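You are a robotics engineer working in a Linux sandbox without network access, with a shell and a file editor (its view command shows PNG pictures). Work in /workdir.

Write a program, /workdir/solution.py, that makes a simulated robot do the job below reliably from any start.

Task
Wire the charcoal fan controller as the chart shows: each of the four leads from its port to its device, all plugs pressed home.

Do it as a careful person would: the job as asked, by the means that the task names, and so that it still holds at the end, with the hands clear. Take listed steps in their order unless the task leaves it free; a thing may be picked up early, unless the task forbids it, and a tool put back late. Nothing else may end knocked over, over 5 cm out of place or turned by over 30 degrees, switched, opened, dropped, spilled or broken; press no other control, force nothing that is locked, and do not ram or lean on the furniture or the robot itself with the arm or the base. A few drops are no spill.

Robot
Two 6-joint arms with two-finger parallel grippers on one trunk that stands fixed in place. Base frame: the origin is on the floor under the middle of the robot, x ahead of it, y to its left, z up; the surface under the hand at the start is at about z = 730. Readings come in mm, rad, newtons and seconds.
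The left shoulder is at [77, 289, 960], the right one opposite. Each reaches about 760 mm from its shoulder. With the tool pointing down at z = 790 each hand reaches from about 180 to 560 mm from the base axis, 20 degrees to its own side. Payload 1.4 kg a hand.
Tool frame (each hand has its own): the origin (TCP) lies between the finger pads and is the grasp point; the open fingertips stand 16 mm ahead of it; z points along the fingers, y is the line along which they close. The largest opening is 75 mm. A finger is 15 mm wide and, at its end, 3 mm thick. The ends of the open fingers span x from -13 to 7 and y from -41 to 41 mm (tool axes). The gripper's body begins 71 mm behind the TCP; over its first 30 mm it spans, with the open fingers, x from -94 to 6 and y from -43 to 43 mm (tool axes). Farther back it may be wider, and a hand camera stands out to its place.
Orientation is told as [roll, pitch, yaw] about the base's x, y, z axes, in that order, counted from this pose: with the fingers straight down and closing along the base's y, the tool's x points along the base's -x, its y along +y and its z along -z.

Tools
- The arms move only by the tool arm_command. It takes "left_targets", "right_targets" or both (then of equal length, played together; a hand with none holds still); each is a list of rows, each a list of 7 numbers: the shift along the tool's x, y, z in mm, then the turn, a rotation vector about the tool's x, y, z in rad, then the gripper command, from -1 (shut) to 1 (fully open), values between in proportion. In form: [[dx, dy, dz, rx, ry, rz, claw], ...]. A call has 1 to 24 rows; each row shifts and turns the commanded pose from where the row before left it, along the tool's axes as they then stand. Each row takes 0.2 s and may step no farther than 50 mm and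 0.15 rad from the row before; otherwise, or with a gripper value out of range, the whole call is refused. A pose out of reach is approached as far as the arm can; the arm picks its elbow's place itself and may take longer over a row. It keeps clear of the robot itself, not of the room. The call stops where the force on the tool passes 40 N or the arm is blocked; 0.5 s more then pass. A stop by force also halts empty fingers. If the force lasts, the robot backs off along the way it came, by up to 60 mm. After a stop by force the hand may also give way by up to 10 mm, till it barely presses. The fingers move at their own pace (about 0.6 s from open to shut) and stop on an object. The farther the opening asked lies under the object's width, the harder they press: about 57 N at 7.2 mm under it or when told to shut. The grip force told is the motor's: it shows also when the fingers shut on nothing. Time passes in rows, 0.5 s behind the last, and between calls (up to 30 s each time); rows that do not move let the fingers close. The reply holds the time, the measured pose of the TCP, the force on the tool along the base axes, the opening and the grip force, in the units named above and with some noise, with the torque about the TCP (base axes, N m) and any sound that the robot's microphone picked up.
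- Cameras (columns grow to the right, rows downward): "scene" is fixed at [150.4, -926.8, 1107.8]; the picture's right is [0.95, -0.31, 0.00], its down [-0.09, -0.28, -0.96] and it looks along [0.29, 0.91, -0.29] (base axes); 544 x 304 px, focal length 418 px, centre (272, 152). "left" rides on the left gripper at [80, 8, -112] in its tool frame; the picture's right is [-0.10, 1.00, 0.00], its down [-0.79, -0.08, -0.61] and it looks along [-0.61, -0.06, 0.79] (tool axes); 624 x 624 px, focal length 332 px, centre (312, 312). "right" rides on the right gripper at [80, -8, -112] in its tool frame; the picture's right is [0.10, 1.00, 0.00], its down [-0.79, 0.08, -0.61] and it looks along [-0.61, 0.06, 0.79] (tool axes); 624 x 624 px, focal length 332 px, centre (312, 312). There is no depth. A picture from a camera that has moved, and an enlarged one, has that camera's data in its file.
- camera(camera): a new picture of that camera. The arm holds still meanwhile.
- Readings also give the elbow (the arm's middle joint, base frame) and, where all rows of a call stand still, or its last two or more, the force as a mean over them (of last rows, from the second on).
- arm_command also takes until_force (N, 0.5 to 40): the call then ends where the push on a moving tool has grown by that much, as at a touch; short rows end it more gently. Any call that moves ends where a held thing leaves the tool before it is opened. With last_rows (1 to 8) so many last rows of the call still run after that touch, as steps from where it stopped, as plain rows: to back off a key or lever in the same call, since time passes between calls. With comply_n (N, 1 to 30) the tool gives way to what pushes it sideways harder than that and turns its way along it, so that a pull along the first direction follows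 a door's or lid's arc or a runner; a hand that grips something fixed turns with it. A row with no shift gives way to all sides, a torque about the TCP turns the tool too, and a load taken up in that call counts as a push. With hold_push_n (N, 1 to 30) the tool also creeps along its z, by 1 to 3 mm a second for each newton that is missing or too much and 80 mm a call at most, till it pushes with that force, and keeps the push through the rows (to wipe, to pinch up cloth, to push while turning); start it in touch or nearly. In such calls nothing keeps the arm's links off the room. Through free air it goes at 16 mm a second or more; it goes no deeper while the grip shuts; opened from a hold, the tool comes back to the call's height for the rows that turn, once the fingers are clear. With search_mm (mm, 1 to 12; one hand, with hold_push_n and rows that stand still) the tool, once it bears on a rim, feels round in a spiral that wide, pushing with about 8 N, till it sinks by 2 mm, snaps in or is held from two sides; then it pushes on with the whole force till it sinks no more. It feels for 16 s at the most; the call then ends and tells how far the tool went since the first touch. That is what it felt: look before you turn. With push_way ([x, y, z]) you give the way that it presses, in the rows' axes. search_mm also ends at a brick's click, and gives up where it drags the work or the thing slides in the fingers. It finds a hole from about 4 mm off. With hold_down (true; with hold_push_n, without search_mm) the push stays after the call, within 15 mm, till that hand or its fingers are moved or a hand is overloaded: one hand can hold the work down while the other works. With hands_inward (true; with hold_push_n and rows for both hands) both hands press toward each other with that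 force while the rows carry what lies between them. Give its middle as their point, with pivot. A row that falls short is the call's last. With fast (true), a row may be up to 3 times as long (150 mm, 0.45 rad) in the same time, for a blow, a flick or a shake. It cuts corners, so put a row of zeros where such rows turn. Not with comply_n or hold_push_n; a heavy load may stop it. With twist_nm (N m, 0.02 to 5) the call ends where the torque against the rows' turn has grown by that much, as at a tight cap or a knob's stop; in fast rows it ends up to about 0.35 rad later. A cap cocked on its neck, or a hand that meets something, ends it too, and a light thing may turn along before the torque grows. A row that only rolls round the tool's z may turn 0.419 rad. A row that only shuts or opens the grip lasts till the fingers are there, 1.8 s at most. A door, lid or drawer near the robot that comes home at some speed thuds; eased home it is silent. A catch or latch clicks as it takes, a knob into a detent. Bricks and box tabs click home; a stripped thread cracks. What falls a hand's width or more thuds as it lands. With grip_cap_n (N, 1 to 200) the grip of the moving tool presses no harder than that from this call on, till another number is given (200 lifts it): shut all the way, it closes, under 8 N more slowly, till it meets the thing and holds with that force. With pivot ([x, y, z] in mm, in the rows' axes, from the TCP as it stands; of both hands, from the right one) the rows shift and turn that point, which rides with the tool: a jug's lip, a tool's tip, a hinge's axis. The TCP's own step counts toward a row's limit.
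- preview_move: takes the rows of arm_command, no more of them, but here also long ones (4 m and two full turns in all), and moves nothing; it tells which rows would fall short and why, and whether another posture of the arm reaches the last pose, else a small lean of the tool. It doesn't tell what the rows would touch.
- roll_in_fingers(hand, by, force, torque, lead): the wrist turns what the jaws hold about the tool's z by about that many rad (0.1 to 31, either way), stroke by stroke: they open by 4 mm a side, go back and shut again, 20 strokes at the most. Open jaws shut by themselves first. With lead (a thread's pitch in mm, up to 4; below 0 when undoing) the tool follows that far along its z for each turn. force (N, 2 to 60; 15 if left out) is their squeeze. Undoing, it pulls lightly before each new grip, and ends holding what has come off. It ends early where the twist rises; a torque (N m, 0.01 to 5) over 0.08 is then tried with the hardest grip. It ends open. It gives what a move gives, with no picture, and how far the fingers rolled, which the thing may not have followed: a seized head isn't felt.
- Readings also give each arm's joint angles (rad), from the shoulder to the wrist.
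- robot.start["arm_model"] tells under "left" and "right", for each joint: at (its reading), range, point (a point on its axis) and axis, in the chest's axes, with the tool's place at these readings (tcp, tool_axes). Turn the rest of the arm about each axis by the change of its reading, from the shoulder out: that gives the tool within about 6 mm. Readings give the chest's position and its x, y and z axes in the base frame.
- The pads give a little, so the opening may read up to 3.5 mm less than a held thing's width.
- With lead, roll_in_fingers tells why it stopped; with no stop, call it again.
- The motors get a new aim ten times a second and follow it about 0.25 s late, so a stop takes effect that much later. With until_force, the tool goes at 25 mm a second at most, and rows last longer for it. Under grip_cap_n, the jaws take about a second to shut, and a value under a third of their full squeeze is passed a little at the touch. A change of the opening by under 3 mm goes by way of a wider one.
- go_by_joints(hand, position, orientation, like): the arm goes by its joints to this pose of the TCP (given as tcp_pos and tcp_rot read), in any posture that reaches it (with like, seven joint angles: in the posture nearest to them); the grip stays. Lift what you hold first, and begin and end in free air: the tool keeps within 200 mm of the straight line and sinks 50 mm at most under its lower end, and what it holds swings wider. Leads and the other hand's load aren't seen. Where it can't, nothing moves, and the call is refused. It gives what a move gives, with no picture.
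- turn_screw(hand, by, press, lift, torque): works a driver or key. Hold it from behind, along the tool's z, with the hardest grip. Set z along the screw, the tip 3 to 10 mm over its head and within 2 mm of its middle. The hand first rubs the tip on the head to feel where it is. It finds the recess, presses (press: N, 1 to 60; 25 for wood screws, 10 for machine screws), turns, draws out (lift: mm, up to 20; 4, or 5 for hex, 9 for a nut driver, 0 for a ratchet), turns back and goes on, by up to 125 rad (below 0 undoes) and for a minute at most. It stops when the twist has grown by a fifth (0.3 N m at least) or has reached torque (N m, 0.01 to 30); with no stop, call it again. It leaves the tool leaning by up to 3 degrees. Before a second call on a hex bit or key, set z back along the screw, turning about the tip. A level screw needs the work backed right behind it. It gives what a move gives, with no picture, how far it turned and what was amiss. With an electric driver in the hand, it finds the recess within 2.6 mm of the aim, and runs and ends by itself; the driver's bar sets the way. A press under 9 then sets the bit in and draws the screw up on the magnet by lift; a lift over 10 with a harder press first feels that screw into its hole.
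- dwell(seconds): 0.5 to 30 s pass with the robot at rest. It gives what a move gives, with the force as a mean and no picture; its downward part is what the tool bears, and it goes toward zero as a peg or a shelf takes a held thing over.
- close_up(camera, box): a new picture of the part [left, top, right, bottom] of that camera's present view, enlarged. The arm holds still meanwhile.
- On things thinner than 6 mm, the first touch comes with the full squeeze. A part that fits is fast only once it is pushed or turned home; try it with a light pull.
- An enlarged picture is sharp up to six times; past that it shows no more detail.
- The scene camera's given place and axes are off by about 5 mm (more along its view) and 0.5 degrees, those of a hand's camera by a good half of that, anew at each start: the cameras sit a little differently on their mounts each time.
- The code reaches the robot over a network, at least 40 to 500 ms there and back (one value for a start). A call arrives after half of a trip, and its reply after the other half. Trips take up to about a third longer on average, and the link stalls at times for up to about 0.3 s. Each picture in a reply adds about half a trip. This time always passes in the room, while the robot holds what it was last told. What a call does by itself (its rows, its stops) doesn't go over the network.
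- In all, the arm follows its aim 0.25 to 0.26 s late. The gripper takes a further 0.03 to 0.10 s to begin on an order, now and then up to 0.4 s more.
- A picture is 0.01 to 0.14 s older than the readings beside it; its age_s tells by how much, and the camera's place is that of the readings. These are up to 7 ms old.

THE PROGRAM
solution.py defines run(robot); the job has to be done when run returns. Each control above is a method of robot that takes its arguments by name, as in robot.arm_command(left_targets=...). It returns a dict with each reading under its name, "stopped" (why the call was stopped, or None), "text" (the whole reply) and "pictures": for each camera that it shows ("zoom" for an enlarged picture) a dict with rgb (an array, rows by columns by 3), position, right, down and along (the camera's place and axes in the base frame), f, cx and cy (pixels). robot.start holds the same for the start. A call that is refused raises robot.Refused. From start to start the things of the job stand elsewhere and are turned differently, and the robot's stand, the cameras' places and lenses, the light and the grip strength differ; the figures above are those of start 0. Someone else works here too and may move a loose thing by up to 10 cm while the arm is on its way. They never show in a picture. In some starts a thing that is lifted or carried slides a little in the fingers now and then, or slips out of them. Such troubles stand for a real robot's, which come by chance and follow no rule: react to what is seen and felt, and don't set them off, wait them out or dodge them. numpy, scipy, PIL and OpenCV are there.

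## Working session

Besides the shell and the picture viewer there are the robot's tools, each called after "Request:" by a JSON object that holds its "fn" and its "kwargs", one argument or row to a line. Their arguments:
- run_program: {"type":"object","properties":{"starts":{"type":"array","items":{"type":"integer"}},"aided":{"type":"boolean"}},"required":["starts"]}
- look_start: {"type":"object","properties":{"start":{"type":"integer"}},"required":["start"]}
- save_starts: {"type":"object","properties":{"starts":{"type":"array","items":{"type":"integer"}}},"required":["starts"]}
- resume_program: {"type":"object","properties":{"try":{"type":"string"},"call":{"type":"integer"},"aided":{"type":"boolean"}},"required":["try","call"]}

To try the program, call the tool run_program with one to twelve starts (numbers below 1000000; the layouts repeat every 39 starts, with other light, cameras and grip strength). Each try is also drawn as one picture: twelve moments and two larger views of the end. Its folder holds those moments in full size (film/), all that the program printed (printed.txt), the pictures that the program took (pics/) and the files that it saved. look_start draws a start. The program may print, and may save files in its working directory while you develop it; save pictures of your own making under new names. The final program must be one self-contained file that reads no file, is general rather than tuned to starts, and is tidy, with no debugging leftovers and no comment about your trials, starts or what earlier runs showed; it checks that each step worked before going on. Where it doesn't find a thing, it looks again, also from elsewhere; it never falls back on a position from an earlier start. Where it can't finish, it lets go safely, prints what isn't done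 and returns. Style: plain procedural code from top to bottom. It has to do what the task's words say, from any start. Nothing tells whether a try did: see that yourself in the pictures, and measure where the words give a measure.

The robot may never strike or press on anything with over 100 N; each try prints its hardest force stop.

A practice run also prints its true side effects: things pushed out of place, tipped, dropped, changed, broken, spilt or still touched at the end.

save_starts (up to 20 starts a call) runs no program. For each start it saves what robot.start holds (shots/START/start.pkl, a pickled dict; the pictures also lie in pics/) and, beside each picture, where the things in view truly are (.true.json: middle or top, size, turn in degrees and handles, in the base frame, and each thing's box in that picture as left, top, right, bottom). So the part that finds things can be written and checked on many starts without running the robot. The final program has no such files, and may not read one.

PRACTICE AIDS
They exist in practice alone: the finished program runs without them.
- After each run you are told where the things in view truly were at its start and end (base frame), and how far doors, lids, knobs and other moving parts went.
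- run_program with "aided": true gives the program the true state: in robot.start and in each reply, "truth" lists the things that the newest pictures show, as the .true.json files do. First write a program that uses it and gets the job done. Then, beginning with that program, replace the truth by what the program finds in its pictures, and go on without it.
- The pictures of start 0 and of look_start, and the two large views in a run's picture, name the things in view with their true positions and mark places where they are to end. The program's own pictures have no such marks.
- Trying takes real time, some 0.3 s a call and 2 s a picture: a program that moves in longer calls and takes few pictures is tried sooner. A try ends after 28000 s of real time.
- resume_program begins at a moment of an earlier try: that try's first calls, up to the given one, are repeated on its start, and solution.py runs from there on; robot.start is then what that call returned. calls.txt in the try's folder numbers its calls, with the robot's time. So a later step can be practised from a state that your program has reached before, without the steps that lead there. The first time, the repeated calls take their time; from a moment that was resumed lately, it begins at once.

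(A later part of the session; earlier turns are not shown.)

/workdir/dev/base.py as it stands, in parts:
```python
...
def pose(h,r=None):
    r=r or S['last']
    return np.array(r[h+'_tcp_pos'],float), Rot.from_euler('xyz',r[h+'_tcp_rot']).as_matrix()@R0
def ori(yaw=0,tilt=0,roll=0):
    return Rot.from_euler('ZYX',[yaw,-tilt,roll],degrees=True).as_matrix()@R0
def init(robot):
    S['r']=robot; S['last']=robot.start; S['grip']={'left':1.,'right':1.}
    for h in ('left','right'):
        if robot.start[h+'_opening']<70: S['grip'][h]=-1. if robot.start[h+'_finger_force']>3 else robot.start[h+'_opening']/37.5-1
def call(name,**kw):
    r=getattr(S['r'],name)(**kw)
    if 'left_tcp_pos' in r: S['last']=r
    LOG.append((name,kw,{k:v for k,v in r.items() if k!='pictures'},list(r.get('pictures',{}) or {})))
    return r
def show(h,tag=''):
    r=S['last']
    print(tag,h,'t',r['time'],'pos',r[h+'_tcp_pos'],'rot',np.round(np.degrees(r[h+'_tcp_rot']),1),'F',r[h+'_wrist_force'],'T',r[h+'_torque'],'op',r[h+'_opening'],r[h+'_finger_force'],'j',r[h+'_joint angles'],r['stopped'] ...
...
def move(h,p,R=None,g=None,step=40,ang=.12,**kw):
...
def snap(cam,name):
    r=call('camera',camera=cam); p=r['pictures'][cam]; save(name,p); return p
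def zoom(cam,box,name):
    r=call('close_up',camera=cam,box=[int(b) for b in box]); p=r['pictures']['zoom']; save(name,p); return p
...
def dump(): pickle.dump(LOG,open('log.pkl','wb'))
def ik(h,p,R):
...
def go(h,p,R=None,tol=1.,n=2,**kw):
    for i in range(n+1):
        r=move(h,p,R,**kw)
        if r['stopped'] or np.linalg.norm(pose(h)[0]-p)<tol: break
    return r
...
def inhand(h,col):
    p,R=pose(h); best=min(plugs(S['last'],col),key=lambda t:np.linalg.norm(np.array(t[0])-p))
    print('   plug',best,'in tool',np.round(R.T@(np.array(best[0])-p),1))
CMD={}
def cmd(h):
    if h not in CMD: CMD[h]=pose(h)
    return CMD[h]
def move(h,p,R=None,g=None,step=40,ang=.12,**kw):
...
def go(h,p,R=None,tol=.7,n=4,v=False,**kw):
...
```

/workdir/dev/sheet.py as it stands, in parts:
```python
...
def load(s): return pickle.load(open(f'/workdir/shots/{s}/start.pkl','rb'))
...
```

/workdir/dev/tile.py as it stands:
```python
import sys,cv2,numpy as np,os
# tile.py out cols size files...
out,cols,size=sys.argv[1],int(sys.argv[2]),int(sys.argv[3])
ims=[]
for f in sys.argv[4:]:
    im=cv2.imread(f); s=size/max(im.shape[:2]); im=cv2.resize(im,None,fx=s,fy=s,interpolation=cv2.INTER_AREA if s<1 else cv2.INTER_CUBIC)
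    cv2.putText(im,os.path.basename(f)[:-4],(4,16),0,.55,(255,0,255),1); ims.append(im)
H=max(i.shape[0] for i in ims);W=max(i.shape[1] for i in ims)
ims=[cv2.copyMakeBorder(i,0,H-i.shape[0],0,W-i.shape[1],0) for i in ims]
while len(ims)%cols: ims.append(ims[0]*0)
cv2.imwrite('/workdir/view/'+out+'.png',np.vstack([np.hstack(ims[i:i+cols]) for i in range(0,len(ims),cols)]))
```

Request:
{"fn": "resume_program", "kwargs": {
  "try": "012_start0",
  "call": 76,
  "aided": true
}}

```text
start 0: the program ran to its end; ended at 78 s after 40 calls; force stops 0; side effects: fc red lead a is still touched; fc red lead is still touched; picture: runs/013_start0/film.png
truly, at the start (base frame, mm): red lead middle [381.0, -383.0, 732.0]; red plug middle [531.0, -392.0, 736.0], turned -103.0 degrees; red plug middle [520.0, -439.0, 736.0], turned -103.0 degrees; black lead middle [347.0, 397.0, 732.0]; black plug middle [498.0, 410.0, 736.0], turned -117.0 degrees; black plug middle [476.0, 367.0, 736.0], turned -117.0 degrees; yellow lead middle [408.0, -264.0, 732.0]; yellow plug middle [532.0, -176.0, 736.0], turned -82.0 degrees; yellow plug middle [538.0, -224.0, 736.0], turned -82.0 degrees; blue lead middle [380.0, 288.0, 732.0]; blue plug middle [524.0, 323.0, 736.0], turned -86.0 degrees; blue plug middle [527.0, 275.0, 736.0], turned -86.0 degrees; wiring chart middle [702.0, -148.0, 863.0], turned -92.0 degrees
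truly, at the end (base frame, mm): red lead middle [385.0, -241.0, 760.0]; red plug middle [431.0, -98.0, 784.0], turned -73.0 degrees; red plug middle [510.0, -434.0, 736.0], turned -141.0 degrees; black lead middle [347.0, 397.0, 732.0]; black plug middle [498.0, 410.0, 736.0], turned -117.0 degrees; black plug middle [476.0, 367.0, 736.0], turned -117.0 degrees; yellow lead middle [408.0, -264.0, 732.0]; yellow plug middle [532.0, -176.0, 736.0], turned -82.0 degrees; yellow plug middle [538.0, -224.0, 736.0], turned -82.0 degrees; blue lead middle [380.0, 288.0, 732.0]; blue plug middle [524.0, 323.0, 736.0], turned -86.0 degrees; blue plug middle [527.0, 275.0, 736.0], turned -86.0 degrees; wiring chart middle [702.0, -148.0, 863.0], turned -92.0 degrees; table caddy middle [392.0, 705.0, 761.0], turned -90.0 degrees
57, 0.515, 0.0, 1.941, 0.255, 1.822, 0.433] 

   plug ([430.0, -99.0, 786.0], -73.0, 3) in tool [ 4.   1.1 18.3]
 right t 68.9 pos [425.4, -99.4, 801.9] rot [ -1.9 -28.4   4.5] F [-1.5, -1.2, 3.6] T [-0.04, 0.04, 0.01] op 10.6 57.2 j [0.559, 0.52, 0.0, 1.941, 0.248, 1.822, 0.433] 

   plug ([431.0, -98.0, 785.0], -73.0, 3) in tool [ 3.   1.5 17.5]
 right t 69.8 pos [425.7, -99.8, 801.7] rot [ -1.9 -28.4   4.5] F [-2.0, -0.7, 6.6] T [-0.05, 0.11, -0.07] op 10.6 57.4 j [0.557, 0.52, 0.0, 1.943, 0.246, 1.822, 0.431] 

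   plug ([431.0, -98.0, 784.0], -73.0, 3) in tool [ 3.7  2.  18.1]
 right t 70.8 pos [425.5, -99.5, 801.4] rot [ -1.9 -28.5   4.5] F [-1.8, -0.5, 9.2] T [-0.05, 0.06, -0.04] op 10.6 56.4 j [0.559, 0.52, 0.0, 1.944, 0.243, 1.822, 0.433] 

   plug ([431.0, -98.0, 784.0], -73.0, 3) in tool [ 3.4  1.7 17.9]
 right t 71.8 pos [425.8, -99.4, 801.3] rot [ -1.9 -28.5   4.5] F [-3.1, -0.7, 12.4] T [-0.06, 0.18, -0.03] op 10.6 57.1 j [0.559, 0.52, 0.0, 1.944, 0.241, 1.822, 0.431] 

   plug ([431.0, -98.0, 784.0], -73.0, 3) in tool [ 3.6  1.6 17.7]
 right t 72.7 pos [426.1, -99.9, 801.0] rot [ -1.9 -28.5   4.5] F [-4.7, -1.3, 15.2] T [-0.08, 0.18, -0.03] op 10.6 57.0 j [0.557, 0.522, 0.0, 1.944, 0.239, 1.824, 0.431] 

   plug ([431.0, -98.0, 784.0], -73.0, 3) in tool [ 3.7  2.1 17.3]
 right t 73.6 pos [426.0, -99.7, 800.8] rot [ -2.2 -28.6   4.7] F [-4.9, -2.1, 16.2] T [-0.06, 0.17, -0.03] op 10.6 56.3 j [0.559, 0.522, 0.0, 1.946, 0.239, 1.827, 0.429] 

   plug ([431.0, -98.0, 784.0], -73.0, 3) in tool [ 3.5  2.  17.1]
 right t 74.6 pos [425.9, -99.8, 800.6] rot [ -2.3 -28.7   4.8] F [-6.1, -2.8, 18.0] T [-0.1, 0.22, -0.03] op 10.6 56.9 j [0.56, 0.524, 0.0, 1.946, 0.237, 1.829, 0.429] 

   plug ([431.0, -98.0, 784.0], -73.0, 4) in tool [ 3.4  2.  17. ]
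 right t 75.5 pos [425.8, -99.9, 800.2] rot [ -2.6 -28.9   5.1] F [-8.1, -2.7, 20.6] T [-0.13, 0.2, -0.05] op 10.6 57.2 j [0.562, 0.524, 0.0, 1.948, 0.234, 1.834, 0.426] 

   plug ([431.0, -98.0, 784.0], -73.0, 4) in tool [ 3.2  2.2 16.7]
 right t 76.5 pos [425.7, -99.7, 799.7] rot [ -2.8 -29.    5.2] F [-8.8, -3.6, 22.1] T [-0.15, 0.23, -0.08] op 10.6 56.7 j [0.564, 0.524, 0.0, 1.948, 0.232, 1.84, 0.426] 

   plug ([431.0, -98.0, 784.0], -73.0, 4) in tool [ 2.9  2.  16.3]
 right t 77.4 pos [426.7, -99.6, 799.5] rot [ -3.  -29.1   5.5] F [-9.5, -1.6, 23.8] T [-0.16, 0.28, -0.03] op 10.6 56.8 j [0.564, 0.525, 0.0, 1.948, 0.227, 1.84, 0.421] 

   plug ([431.0, -98.0, 784.0], -73.0, 4) in tool [ 3.7  2.  15.6]
```

```bash
cd /workdir/runs/013_start0; head -16 printed.txt | cut -c1-150; python3 ../../dev/tile.py t 6 320 a.png b??.png; cat calls.txt | tail -24 | tr '\n' ';'
```

```text
((297.134521484375, 164.67652893066406), (134.9397735595703, 196.3449249267578), 98.34236145019531)
[433.14211664 -99.4225673  755.59249234] [1.92135309e+01 1.78622967e-02 4.31882019e+01]
 right t 59.4 pos [429.1, -98.0, 803.2] rot [ -1.9 -28.4   4.4] F [1.2, 0.6, -1.1] T [0.02, -0.07, 0.0] op 10.6 57.2 j [0.557, 0.529, 0.0, 1.922, 0.25
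err [-4.86 -3.73  2.5 ]
err [-1.45 -0.24  0.81]
err [2.08 1.18 0.23]
err [3.25 2.46 0.84]
err [-0.2   0.37 -2.37]
err [-0.34  0.34 -2.17]
err [-0.56  0.24 -2.17]
err [-1.86 -0.83 -2.28]
 right t 67.9 pos [424.9, -99.9, 804.0] rot [ -1.9 -28.3   4.5] F [1.0, -0.5, 1.3] T [-0.03, 0.04, 0.0] op 10.6 57.1 j [0.557, 0.515, 0.0, 1.941, 0.25

   plug ([430.0, -99.0, 786.0], -73.0, 3) in tool [ 4.   1.1 18.3]
 right t 68.9 pos [425.4, -99.4, 801.9] rot [ -1.9 -28.4   4.5] F [-1.5, -1.2, 3.6] T [-0.04, 0.04, 0.01] op 10.6 57.2 j [0.559, 0.52, 0.0, 1.941, 0.2

93 66.3 s close_up;94 67.1 s arm_command;95 67.9 s arm_command;96 68.0 s close_up;97 68.9 s arm_command;98 69.0 s close_up;99 69.8 s arm_command;100 69.9 s close_up;101 70.8 s arm_command;102 70.9 s close_up;103 71.8 s arm_command;104 71.8 s close_up;105 72.7 s arm_command;106 72.8 s close_up;107 73.6 s arm_command;108 73.7 s close_up;109 74.6 s arm_command;110 74.7 s close_up;111 75.5 s arm_command;112 75.6 s close_up;113 76.5 s arm_command;114 76.5 s close_up;115 77.4 s arm_command;116 77.5 s close_up;
```

View /workdir/view/t.png

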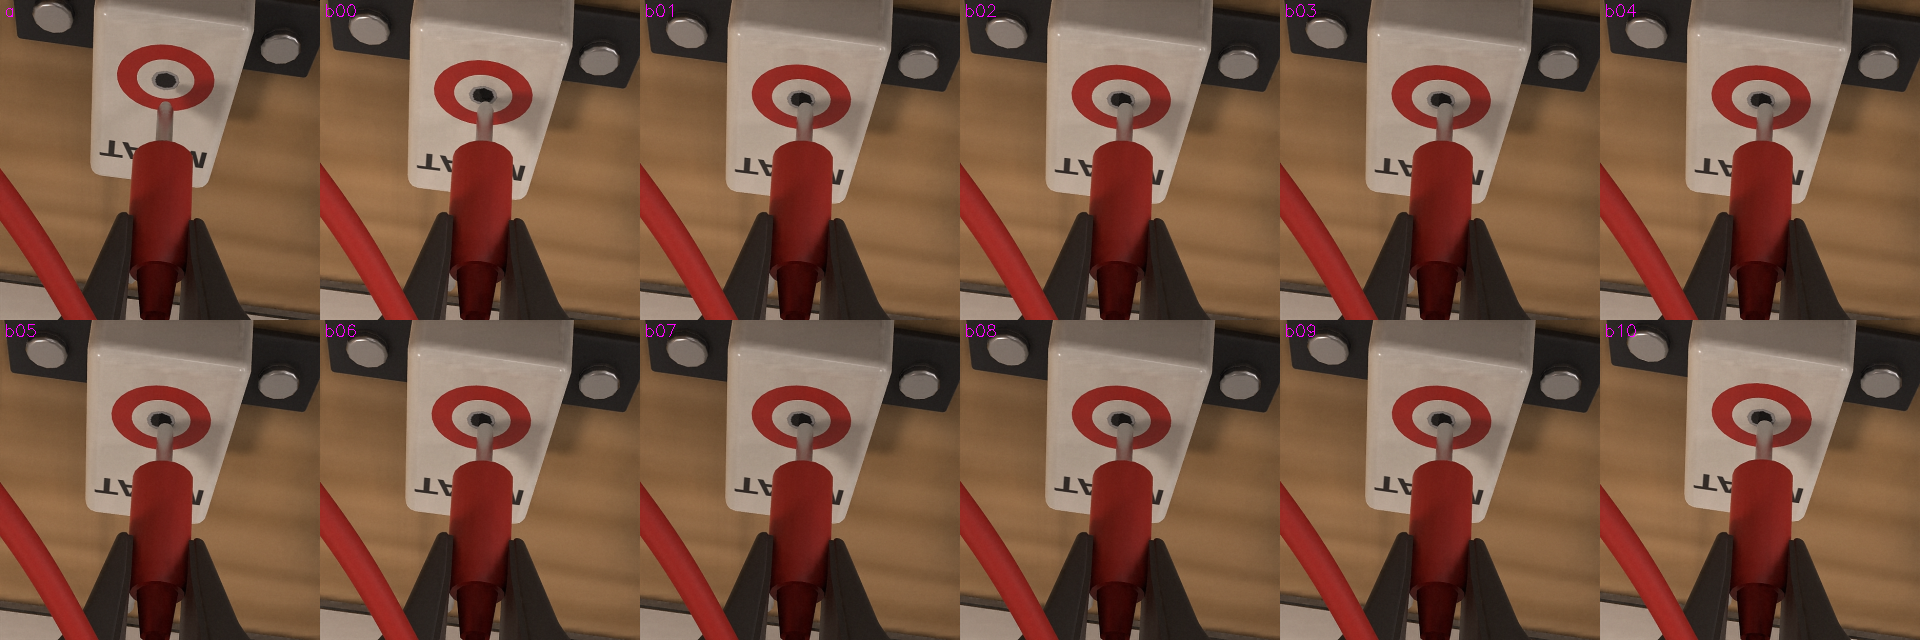

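```bash
cd /workdir; cat > dev/e11.py <<'E'
def tail(r): print('     ',r['text'].split('chest axes')[-1][55:].strip())
def run(robot):
    init(robot)
    h='right'
    T,R=pose(h)
    r=call('arm_command',right_targets=[[0,0,0,0,0,0,-1]]*2,hold_push_n=12,search_mm=4,push_way=list(R.T@[0,0,-1.])); show(h); tail(r)
    zoom(h,[240,170,384,314],'b00'); inhand(h,'red')
    CMD.clear()
    for i in range(5):
        r=move(h,cmd(h)[0]+[0,0,-5]); show(h); tail(r)
        zoom(h,[240,170,384,314],f'b{i+1:02d}'); inhand(h,'red')
    for i in range(5,17):
        r=move(h,cmd(h)[0]+[0,0,6]); show(h); tail(r)
        zoom(h,[240,170,384,314],f'b{i+1:02d}'); inhand(h,'red')
    dump()
E
cat dev/base.py dev/e11.py > solution.py
```

```text
(no output)
```

Request:
{"fn": "resume_program", "kwargs": {
  "try": "013_start0",
  "call": 98,
  "aided": true
}}

```text
start 0: the program ran to its end; ended at 103 s after 36 calls; force stops 0; side effects: fc red lead a is still touched; fc red lead is still touched; picture: runs/014_start0/film.png
truly, at the start (base frame, mm): red lead middle [381.0, -383.0, 732.0]; red plug middle [531.0, -392.0, 736.0], turned -103.0 degrees; red plug middle [520.0, -439.0, 736.0], turned -103.0 degrees; black lead middle [347.0, 397.0, 732.0]; black plug middle [498.0, 410.0, 736.0], turned -117.0 degrees; black plug middle [476.0, 367.0, 736.0], turned -117.0 degrees; yellow lead middle [408.0, -264.0, 732.0]; yellow plug middle [532.0, -176.0, 736.0], turned -82.0 degrees; yellow plug middle [538.0, -224.0, 736.0], turned -82.0 degrees; blue lead middle [380.0, 288.0, 732.0]; blue plug middle [524.0, 323.0, 736.0], turned -86.0 degrees; blue plug middle [527.0, 275.0, 736.0], turned -86.0 degrees; wiring chart middle [702.0, -148.0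, 863.0], turned -92.0 degrees
truly, at the end (base frame, mm): red lead middle [384.0, -243.0, 770.0]; red plug middle [426.0, -102.0, 805.0], turned -73.0 degrees; red plug middle [508.0, -435.0, 736.0], turned -141.0 degrees; black lead middle [347.0, 397.0, 732.0]; black plug middle [498.0, 410.0, 736.0], turned -117.0 degrees; black plug middle [476.0, 367.0, 736.0], turned -117.0 degrees; yellow lead middle [408.0, -264.0, 732.0]; yellow plug middle [532.0, -176.0, 736.0], turned -82.0 degrees; yellow plug middle [538.0, -224.0, 736.0], turned -82.0 degrees; blue lead middle [380.0, 288.0, 732.0]; blue plug middle [524.0, 323.0, 736.0], turned -86.0 degrees; blue plug middle [527.0, 275.0, 736.0], turned -86.0 degrees; wiring chart middle [702.0, -148.0, 863.0], turned -92.0 degrees; table caddy middle [392.0, 705.0, 761.0], turned -90.0 degrees
 in tool [ 4.1  2.6 17.5]
 right t 93.9 pos [425.8, -101.2, 788.8] rot [ -3.1 -27.5   5.8] F [-1.3, 0.9, 7.9] T [0.01, 0.02, 0.04] op 10.6 57.1 j [0.557, 0.56, 0.0, 1.934, 0.232, 1.826, 0.415] 
      1.0]]
   plug ([430.0, -99.0, 771.0], -72.0, 3) in tool [ 4.3  2.7 17.7]
 right t 94.9 pos [425.8, -101.2, 789.2] rot [ -3.1 -27.5   5.7] F [-1.7, 0.1, 4.0] T [0.06, 0.01, 0.02] op 10.6 56.9 j [0.557, 0.56, 0.0, 1.934, 0.232, 1.826, 0.415] 
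      1.0]]
   plug ([430.0, -99.0, 771.0], -72.0, 3) in tool [ 4.5  2.7 18.1]
 right t 95.8 pos [425.8, -101.3, 789.5] rot [ -3.  -27.5   5.7] F [-0.2, 1.0, 0.4] T [0.06, -0.05, 0.02] op 10.6 57.3 j [0.557, 0.56, 0.0, 1.934, 0.232, 1.824, 0.415] 
      
   plug ([430.0, -99.0, 771.0], -72.0, 3) in tool [ 4.6  2.8 18.3]
 right t 96.8 pos [425.9, -101.6, 789.8] rot [ -2.7 -27.4   5.5] F [2.2, 0.6, -3.2] T [0.08, -0.06, 0.05] op 10.6 57.1 j [0.553, 0.559, 0.0, 1.934, 0.234, 1.819, 0.415] 
      1.0]]
   plug ([430.0, -99.0, 771.0], -72.0, 3) in tool [ 4.8  3.1 18.6]
 right t 97.8 pos [426.1, -101.9, 790.0] rot [ -2.5 -27.4   5.2] F [0.4, -0.3, -5.3] T [0.08, -0.15, 0.05] op 10.6 57.4 j [0.552, 0.557, 0.0, 1.934, 0.236, 1.817, 0.419] 
      1.0]]
   plug ([430.0, -99.0, 771.0], -73.0, 3) in tool [ 5.1  3.4 18.6]
 right t 98.7 pos [426.0, -101.6, 790.5] rot [ -2.4 -27.3   5.1] F [4.6, 1.8, -9.7] T [0.11, -0.12, 0.03] op 10.6 57.1 j [0.552, 0.557, 0.0, 1.934, 0.237, 1.815, 0.421] 
      1.0]]
   plug ([430.0, -99.0, 771.0], -73.0, 2) in tool [ 5.2  3.  19.1]
 right t 99.8 pos [426.1, -101.4, 792.5] rot [ -2.2 -27.    5. ] F [3.7, 1.4, -9.8] T [0.09, -0.17, 0.03] op 10.6 56.7 j [0.55, 0.553, 0.0, 1.925, 0.25, 1.81, 0.421] 
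      1.0]]
   plug ([430.0, -99.0, 773.0], -73.0, 2) in tool [ 5.2  2.8 19.1]
 right t 100.7 pos [424.5, -102.3, 813.3] rot [ -2.  -27.3   4.9] F [-1.7, -0.6, -1.2] T [-0.01, -0.03, -0.01] op 10.6 56.8 j [0.55, 0.497, 0.0, 1.918, 0.309, 1.81, 0.422] 
      eard: pop
   plug ([428.0, -100.0, 795.0], -73.0, 2) in tool [ 5.1  2.6 17.9]
 right t 101.7 pos [421.6, -103.9, 817.6] rot [ -2.5 -26.4   5.1] F [0.1, 0.2, -0.7] T [0.06, -0.01, 0.01] op 10.6 56.3 j [0.55, 0.489, 0.0, 1.906, 0.347, 1.81, 0.422] 
      
   plug ([425.0, -102.0, 799.0], -73.0, 3) in tool [ 5.1  2.4 18.2]
 right t 102.7 pos [422.6, -103.7, 824.1] rot [ -2.5 -26.5   5.1] F [0.1, -0.8, -0.9] T [0.03, 0.0, 0.02] op 10.6 56.6 j [0.55, 0.478, 0.0, 1.894, 0.37, 1.81, 0.422] 
      
   plug ([426.0, -102.0, 805.0], -73.0, 3) in tool [ 5.4  2.2 18.6]
```

```bash
cd /workdir/runs/014_start0; grep -v '^ *$' printed.txt | head -8 | cut -c1-250; python3 ../../dev/tile.py t 6 300 b??.png
```

```text
 right t 86.2 pos [426.6, -100.6, 800.9] rot [ -2.9 -27.7   5.7] F [-2.9, 0.0, 9.1] T [-0.08, 0.12, -0.05] op 10.6 57.0 j [0.557, 0.532, 0.0, 1.923, 0.267, 1.822, 0.415] 
      1.0]]
   plug ([431.0, -98.0, 784.0], -72.0, 3) in tool [ 3.8  3.  17. ]
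 right t 87.2 pos [426.5, -100.7, 800.6] rot [ -2.9 -27.7   5.7] F [-3.3, -1.6, 11.1] T [-0.1, 0.1, 0.0] op 10.6 57.3 j [0.557, 0.532, 0.0, 1.923, 0.265, 1.824, 0.415] 
      1.0]]
   plug ([431.0, -98.0, 784.0], -72.0, 3) in tool [ 3.5  3.1 16.8]
 right t 88.1 pos [426.5, -100.7, 800.2] rot [ -2.9 -27.8   5.7] F [-5.1, -2.3, 14.4] T [-0.09, 0.15, -0.05] op 10.6 56.9 j [0.557, 0.532, 0.0, 1.925, 0.264, 1.824, 0.415] 
      1.0]]
```

View /workdir/view/t.png

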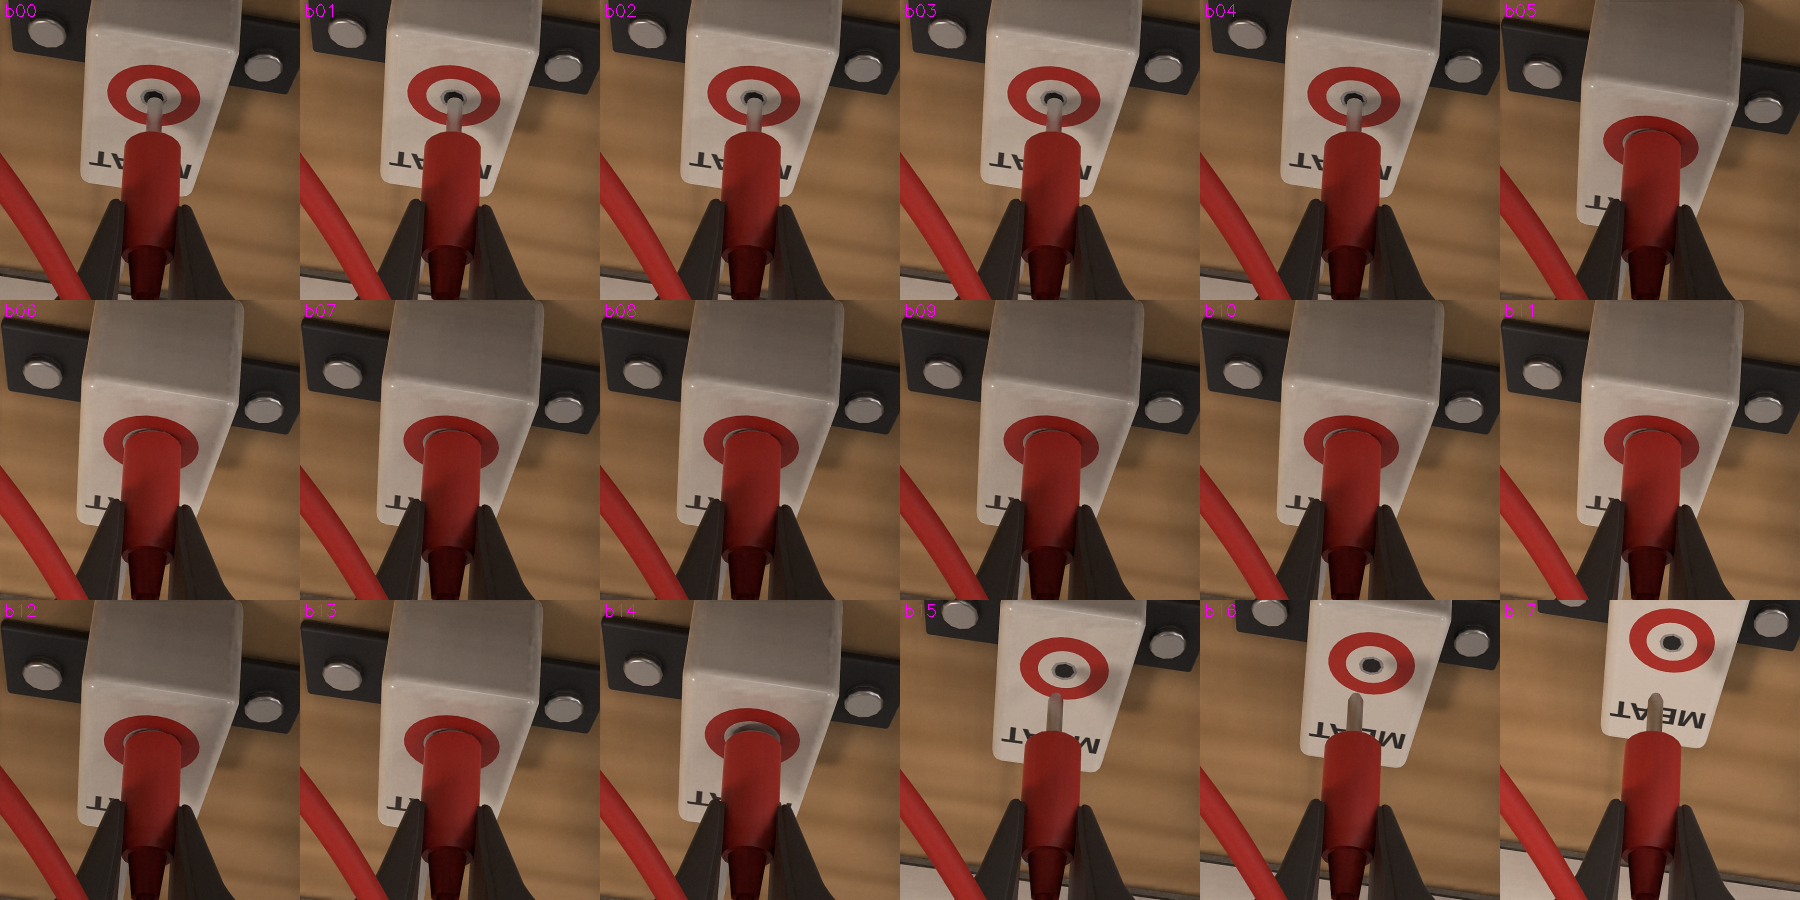

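```bash
cd /workdir/runs/014_start0; python3 - <<'E'
import pickle
L=pickle.load(open('log.pkl','rb'))
for n,kw,r,_ in L[:16]:
    if n=='arm_command':
        print(r['time'],r['right_tcp_pos'],r['right_tcp_rot'],r['right_wrist_force'],[l for l in r['text'].split('\n') if not l.startswith(('left','right_','chest','time','right joints'))],[k for k in r if not k.startswith(('left','right','chest'))])
E
```

```text
86.2 [426.6, -100.6, 800.9] [-0.051, -0.484, 0.1] [-2.9, 0.0, 9.1] ['the right tool went since the first touch: [0.1, 0.1, -0.8]'] ['stopped', 'text', 'time', 'the right tool went since the first touch', 'truth']
87.2 [426.5, -100.7, 800.6] [-0.051, -0.484, 0.1] [-3.3, -1.6, 11.1] [] ['stopped', 'text', 'time', 'truth']
88.1 [426.5, -100.7, 800.2] [-0.051, -0.485, 0.1] [-5.1, -2.3, 14.4] [] ['stopped', 'text', 'time', 'truth']
89.1 [426.5, -100.7, 799.8] [-0.051, -0.485, 0.1] [-6.5, -2.1, 17.6] [] ['stopped', 'text', 'time', 'truth']
90.1 [426.4, -100.8, 799.6] [-0.051, -0.485, 0.1] [-8.9, -2.6, 20.1] [] ['stopped', 'text', 'time', 'truth']
91.0 [425.8, -101.1, 787.9] [-0.054, -0.48, 0.101] [-6.6, -3.2, 16.4] ['heard: snap'] ['stopped', 'text', 'time', 'heard', 'truth']
92.0 [425.8, -101.1, 788.2] [-0.054, -0.48, 0.101] [-5.1, -1.3, 15.4] [] ['stopped', 'text', 'time', 'truth']
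93.0 [425.7, -101.1, 788.5] [-0.054, -0.48, 0.101] [-3.1, 0.0, 10.8] [] ['stopped', 'text', 'time', 'truth']
```

```bash
cd /workdir; cat > dev/kin.py <<'E'
import numpy as np,pickle
from scipy.spatial.transform import Rotation as Rot
J=[0,1,3,4,5,6]
def fk(M,q,chest=(0,0,960.)):
    R=np.eye(3); t=np.zeros(3); ax=[];pt=[]
    for k,j in enumerate(J):
        a=R@np.array(M['axis'][j]); a/=np.linalg.norm(a); p=R@np.array(M['point'][j])+t
        Q=Rot.from_rotvec(a*(q[k]-M['at'][j])).as_matrix(); R=Q@R; t=Q@(t-p)+p; ax.append(a);pt.append(p)
    P=R@np.array(M['tcp'])+t; A=R@Rot.from_matrix(np.array(M['tool_axes']).T).as_matrix()
    Jc=np.array([np.r_[np.cross(a,P-p),a] for a,p in zip(ax,pt)]).T
    return P+chest,A,Jc
def ikn(M,p,R,q):
    q=np.array(q,float)
    for i in range(20):
        P,A,Jc=fk(M,q); e=np.r_[p-P,Rot.from_matrix(R@A.T).as_rotvec()]
        d=np.linalg.solve(Jc,e); q+=d
        if abs(d).max()<1e-7: break
    return q
E
cat > dev/t2.py <<'E'
import sys; sys.path.insert(0,'/workdir/dev')
from kin import *; from base import pose
st=pickle.load(open('/workdir/shots/0/start.pkl','rb')); M=st['arm_model']['right']
np.set_printoptions(precision=4,suppress=True,linewidth=200)
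L=pickle.load(open('/workdir/runs/009_start0/log.pkl','rb'))
for n,kw,r,_ in L[:30]:
    if n!='arm_command': continue
    q=np.array(r['right_joint angles'])[J]; P,A,Jc=fk(M,q); p,R=pose('right',r)
    print((p-P).round(1),Rot.from_matrix(R@A.T).as_rotvec().round(4),ikn(M,p,R,q)-q)
E
python3 dev/t2.py
```

```text
[0.1 0.1 0. ] [ 0.0008 -0.0013 -0.001 ] [-0.0003 -0.0009  0.0008 -0.0014 -0.0003  0.0008]
[-0.2  0.1 -0.5] [-0.0015  0.0006  0.0006] [ 0.0008  0.0003  0.0015 -0.0015  0.0015 -0.0004]
[-0.3  0.3 -0.5] [ 0.0003  0.0003 -0.0005] [ 0.0004  0.0002  0.0017 -0.0016  0.0001  0.0009]
[ 0.1 -0.2 -0.1] [ 0.0003 -0.0007 -0.0005] [-0.0005  0.0003  0.     -0.001  -0.0004  0.0002]
[-0.3 -0.2  0.1] [-0.0014  0.0007 -0.0013] [ 0.     -0.0006  0.0008  0.0002  0.0018  0.0006]
[-0.2 -0.   0.1] [ 0.0004  0.0002 -0.0005] [-0.0003 -0.0005  0.0005  0.0003 -0.0003  0.0004]
[0.2 0.5 0. ] [ 0.0002 -0.0007  0.0015] [ 0.0009 -0.0002  0.0004 -0.0009 -0.0005 -0.0004]
[ 0.1  0.1 -0.1] [0.0007 0.0011 0.0004] [-0.0005  0.0007 -0.001   0.0007 -0.0011 -0.001 ]
[-0.1  0.  -0. ] [0.0003 0.0007 0.0002] [-0.0001  0.0002 -0.0002  0.0004 -0.0005 -0.0003]
[0.5 0.1 0.7] [ 0.0012 -0.0011 -0.0013] [-0.001  -0.0014 -0.0014  0.0013 -0.0003  0.0002]
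[-0.2  0.3  0.2] [0.0013 0.     0.0011] [ 0.0006 -0.0015  0.0008 -0.0002 -0.0009 -0.0006]
[0.  0.2 0.2] [0.0013 0.     0.0011] [ 0.     -0.0012  0.0004 -0.0001 -0.0009 -0.0012]
[0.1 0.4 0.3] [ 0.0025 -0.0005  0.0009] [ 0.0001 -0.002   0.0008 -0.0009 -0.0015 -0.001 ]
[ 0.1 -0.3 -0.1] [0.0005 0.0004 0.0007] [-0.0009 -0.0005  0.001  -0.0007 -0.0005 -0.0017]
[-0.2  0.4  0. ] [ 0.0011 -0.0003  0.0005] [ 0.001  -0.0009  0.0009 -0.0009 -0.0007  0.0004]
[0.1 0.  0.5] [ 0.0011 -0.0009  0.001 ] [-0.0001 -0.0023  0.0011 -0.0004 -0.0001 -0.0011]
[ 0.3 -0.1  0.1] [0.002  0.     0.0001] [-0.0012 -0.0011  0.0006 -0.001  -0.0014 -0.0015]
[-0.2  0.2  0.3] [ 0.0002  0.0018 -0.0011] [-0.      0.0002 -0.0019  0.0031 -0.0014  0.0009]
[-0.2  0.1 -0.1] [ 0.0007 -0.0005 -0.    ] [ 0.0004 -0.0009  0.0018 -0.0017 -0.0003  0.0004]
[-0.1 -0.1  0. ] [-0.0005  0.0001  0.    ] [ 0.0001 -0.0002  0.0003  0.0003  0.0004  0.0001]
```

```bash
cd /workdir; cat > dev/e12.py <<'E'
def run(robot):
    init(robot)
    h='right'; M=robot.start['arm_model'][h]
    go('left',[330,350,930],ori(-10,0),n=0)
    R=ori(5,22); p=np.array([430,-100,840.])
    go(h,p,R,n=0)
    r=call('go_by_joints',hand=h,position=list(p+[0,0,10]),orientation=[0,-np.radians(22),np.radians(5)]); show(h); print(r['text'][-200:])
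    CMD[h]=(p+[0,0,10],R)
    q0=ikn(M,p+[0,0,10],R,np.array(r[h+'_joint angles'])[J]); q=q0.copy()
    data=[]
    def step(d):
        nonlocal q
        q=q+d; P,A,_=fk(M,q); r=move(h,P,A); data.append((q.copy(),r['time'],np.array(r[h+'_joint angles'])[J],pose(h),r[h+'_wrist_force'],r[h+'_torque']))
    s=np.array([1,1,1,1,1,1.])
    for k in range(2): step(0*s)
    for k in range(10): step(.003*s)
    for k in range(3): step(0*s)
    for k in range(20): step(-.003*s)
    for k in range(3): step(0*s)
    for k in range(8): step(.008*s)
    for k in range(8): step(-.008*s)
    for k in range(3): step(.03*s); step(0*s)
    for k in range(3): step(-.03*s); step(0*s)
    rng=np.random.default_rng(0)
    for k in range(50): step(rng.normal(0,.008,6)-.2*(q-q0))
    pickle.dump((M,data),open('fr.pkl','wb'))
    dump()
E
cat dev/base.py dev/kin.py dev/e12.py > solution.py
```

```text
(no output)
```

Request:
{"fn": "run_program", "kwargs": {
  "starts": [0,1],
  "aided": true
}}

```text
start 0: the program ran to its end; ended at 98 s after 119 calls; force stops 0; side effects: none; picture: runs/015_start0/film.png
truly, at the start (base frame, mm): red lead middle [381.0, -383.0, 732.0]; red plug middle [531.0, -392.0, 736.0], turned -103.0 degrees; red plug middle [520.0, -439.0, 736.0], turned -103.0 degrees; black lead middle [347.0, 397.0, 732.0]; black plug middle [498.0, 410.0, 736.0], turned -117.0 degrees; black plug middle [476.0, 367.0, 736.0], turned -117.0 degrees; yellow lead middle [408.0, -264.0, 732.0]; yellow plug middle [532.0, -176.0, 736.0], turned -82.0 degrees; yellow plug middle [538.0, -224.0, 736.0], turned -82.0 degrees; blue lead middle [380.0, 288.0, 732.0]; blue plug middle [524.0, 323.0, 736.0], turned -86.0 degrees; blue plug middle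 [527.0, 275.0, 736.0], turned -86.0 degrees; wiring chart middle [702.0, -148.0, 863.0], turned -92.0 degrees
truly, at the end (base frame, mm): red lead middle [381.0, -383.0, 732.0]; red plug middle [531.0, -392.0, 736.0], turned -103.0 degrees; red plug middle [520.0, -439.0, 736.0], turned -103.0 degrees; black lead middle [347.0, 397.0, 732.0]; black plug middle [498.0, 410.0, 736.0], turned -117.0 degrees; black plug middle [476.0, 367.0, 736.0], turned -117.0 degrees; yellow lead middle [408.0, -264.0, 732.0]; yellow plug middle [532.0, -176.0, 736.0], turned -82.0 degrees; yellow plug middle [538.0, -224.0, 736.0], turned -82.0 degrees; blue lead middle [380.0, 288.0, 732.0]; blue plug middle [524.0, 323.0, 736.0], turned -86.0 degrees; blue plug middle [527.0, 275.0, 736.0], turned -86.0 degrees; wiring chart middle [702.0, -148.0, 863.0], turned -92.0 degrees; table caddy middle [392.0, 705.0, 761.0], turned -90.0 degrees
 right t 4.4 pos [427.6, -101.5, 846.3] rot [  0.1 -21.3   5.2] F [-0.4, -1.0, -1.4] T [0.01, 0.01, 0.06] op 74.9 0.2 j [0.513, 0.496, 0.0, 1.745, 0.559, 1.719, 0.396] 
t_joint angles: [0.513, 0.496, 0.0, 1.745, 0.559, 1.719, 0.396]
right_elbow: [187.1, -228.0, 1192.1]
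chest position: [-0.1, -0.1, 959.9]
chest axes: [[1.0, 0.0, 0.0], [0.0, 1.0, 0.0], [0.0, 0.0, 1.0]]

start 1: the program ran to its end; ended at 103 s after 119 calls; force stops 0; side effects: none; picture: runs/015_start1/film.png
truly, at the start (base frame, mm): red lead middle [294.0, -392.0, 734.0]; red plug middle [441.0, -422.0, 736.0], turned 80.0 degrees; red plug middle [420.0, -464.0, 736.0], turned 63.0 degrees; black lead middle [474.0, 201.0, 732.0]; yellow lead middle [380.0, -314.0, 732.0]; yellow plug middle [526.0, -274.0, 736.0], turned -83.0 degrees; yellow plug middle [529.0, -322.0, 736.0], turned -84.0 degrees; blue lead middle [402.0, 155.0, 733.0]; blue plug middle [532.0, 224.0, 736.0], turned -70.0 degrees; blue plug middle [548.0, 178.0, 736.0], turned -72.0 degrees; caddy knob middle [282.0, 615.0, 758.0], turned -90.0 degrees; table caddy middle [392.0, 655.0, 761.0], turned -90.0 degrees
truly, at the end (base frame, mm): red lead middle [294.0, -392.0, 734.0]; red plug middle [441.0, -422.0, 736.0], turned 80.0 degrees; red plug middle [420.0, -464.0, 736.0], turned 63.0 degrees; black lead middle [474.0, 201.0, 732.0]; black plug middle [595.0, 282.0, 736.0], turned -66.0 degrees; black plug middle [618.0, 239.0, 736.0], turned -66.0 degrees; yellow lead middle [380.0, -314.0, 732.0]; yellow plug middle [526.0, -274.0, 736.0], turned -83.0 degrees; yellow plug middle [529.0, -322.0, 736.0], turned -84.0 degrees; blue lead middle [402.0, 155.0, 733.0]; blue plug middle [532.0, 224.0, 736.0], turned -70.0 degrees; blue plug middle [548.0, 178.0, 736.0], turned -72.0 degrees; wiring chart middle [696.0, -156.0, 863.0], turned -93.0 degrees; caddy knob middle [282.0, 615.0, 758.0], turned -90.0 degrees; table caddy middle [392.0,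 655.0, 761.0], turned -90.0 degrees
 right t 5.3 pos [427.5, -101.6, 845.6] rot [  0.2 -21.4   5.4] F [-3.1, -1.9, -1.3] T [0.03, 0.0, 0.04] op 75.1 0.0 j [0.513, 0.494, 0.0, 1.751, 0.55, 1.716, 0.391] 
ight_joint angles: [0.513, 0.494, 0.0, 1.751, 0.55, 1.716, 0.391]
right_elbow: [187.1, -228.9, 1192.0]
chest position: [0.1, 0.1, 960.0]
chest axes: [[1.0, 0.0, 0.0], [0.0, 1.0, 0.0], [0.0, 0.0, 1.0]]
```

```bash
cd /workdir; cat > dev/plot.py <<'E'
import cv2,numpy as np
COL=[(200,0,0),(0,0,220),(0,150,0),(0,140,220),(160,0,160),(100,100,100)]
def panel(series,title='',W=900,H=220,ylim=None):
    im=np.full((H,W,3),255,np.uint8)
    xs=np.concatenate([np.asarray(s[0],float) for s in series]); ys=np.concatenate([np.asarray(s[1],float) for s in series])
    x0,x1=xs.min(),xs.max(); y0,y1=ylim or (ys.min(),ys.max())
    f=lambda x,y:(int(45+(x-x0)/(x1-x0+1e-9)*(W-55)),int(H-12-(y-y0)/(y1-y0+1e-9)*(H-30)))
    for y in np.linspace(y0,y1,5): cv2.line(im,f(x0,y),f(x1,y),(225,225,225)); cv2.putText(im,f'{y:.3g}',(0,f(x0,y)[1]+4),0,.38,(0,0,0))
    for s,c in zip(series,COL):
        P=[f(x,y) for x,y in zip(s[0],s[1])]
        if len(s)<3: cv2.polylines(im,[np.array(P)],False,c,1,cv2.LINE_AA)
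        for p in P: cv2.circle(im,p,2,c,-1)
    cv2.putText(im,f'{title}  x:{x0:.3g}..{x1:.3g}',(50,12),0,.45,(0,0,0)); return im
def grid(ims,cols,name='t'):
    while len(ims)%cols: ims.append(ims[0]*0)
    cv2.imwrite(f'/workdir/view/{name}.png',np.vstack([np.hstack(ims[i:i+cols]) for i in range(0,len(ims),cols)]))
E
cat > dev/t3.py <<'E'
import sys; sys.path.insert(0,'/workdir/dev')
from kin import *; from plot import *
ims=[[],[]]
for k,s in enumerate((0,1)):
    M,D=pickle.load(open(f'/workdir/runs/015_start{s}/fr.pkl','rb'))
    qc=np.array([d[0] for d in D]); qm=np.array([(ikn(M,*d[3],d[2])+d[2])/2 for d in D]); x=np.arange(len(D))
    for j in range(6): ims[k].append(panel([(x,(qc-qc[0])[:,j]*1e3*.25),(x,(qc-qm)[:,j]*1e3)],f'j{j+1} blue cmd/4, red lag (mrad)',H=180))
grid([i for p in zip(*ims) for i in p],2)
E
python3 dev/t3.py
```

```text
(no output)
```

View /workdir/view/t.png

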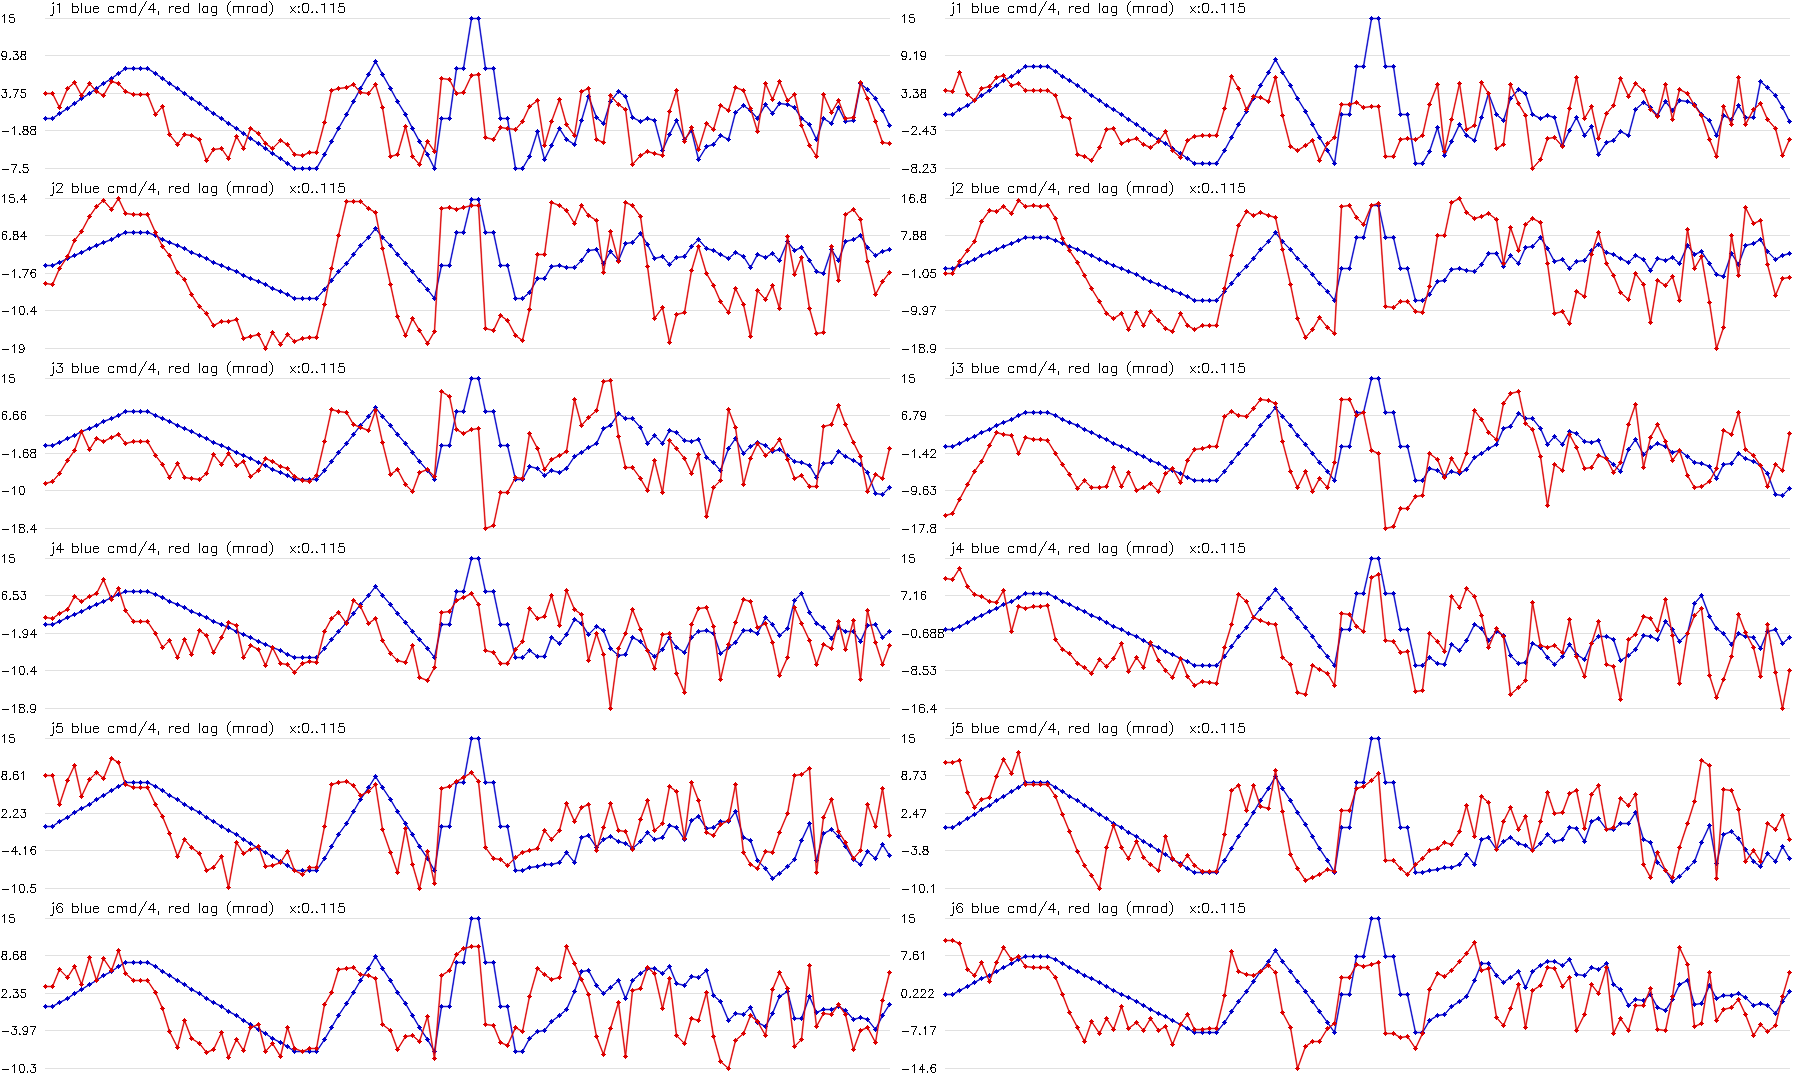

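```bash
cd /workdir; cat > dev/e13.py <<'E'
def run(robot):
    init(robot)
    rng=np.random.default_rng(1)
    pickle.dump(robot.start['arm_model'],open('model.pkl','wb'))
    for h,o,s in (('right','left',-1),('left','right',1)):
        move(o,[300,-s*430,960],ori(0,0))
        move(h,[300,s*300,960],ori(0,0))
        k=0
        while k<26:
            yaw=-s*rng.uniform(-15,90); tilt=rng.uniform(-5,35); roll=rng.uniform(-12,12)
            R=ori(yaw,tilt,roll); tgt=np.array([rng.uniform(330,420),rng.uniform(-60,60),762])
            v=R@np.array([-.33,0,.94]); cam=tgt-v*rng.uniform(230,330); p=cam-R@[80,0,-112]
            q=ik(h,p,R)
            if p[2]<850 or q['D']>495 or abs(q['q4'])>1.45 or cam[0]<170 or abs(q['q6'])>1.8 or q['q2']<-.2: continue
            move(h,p,R); snap(h,f'{h}{k:02d}'); k+=1
        move(h,[300,s*430,960],ori(0,0))
        snap(h,f'{h}open')
    dump()
E
cat dev/base.py dev/kin.py dev/e13.py > solution.py
```

```text
(no output)
```

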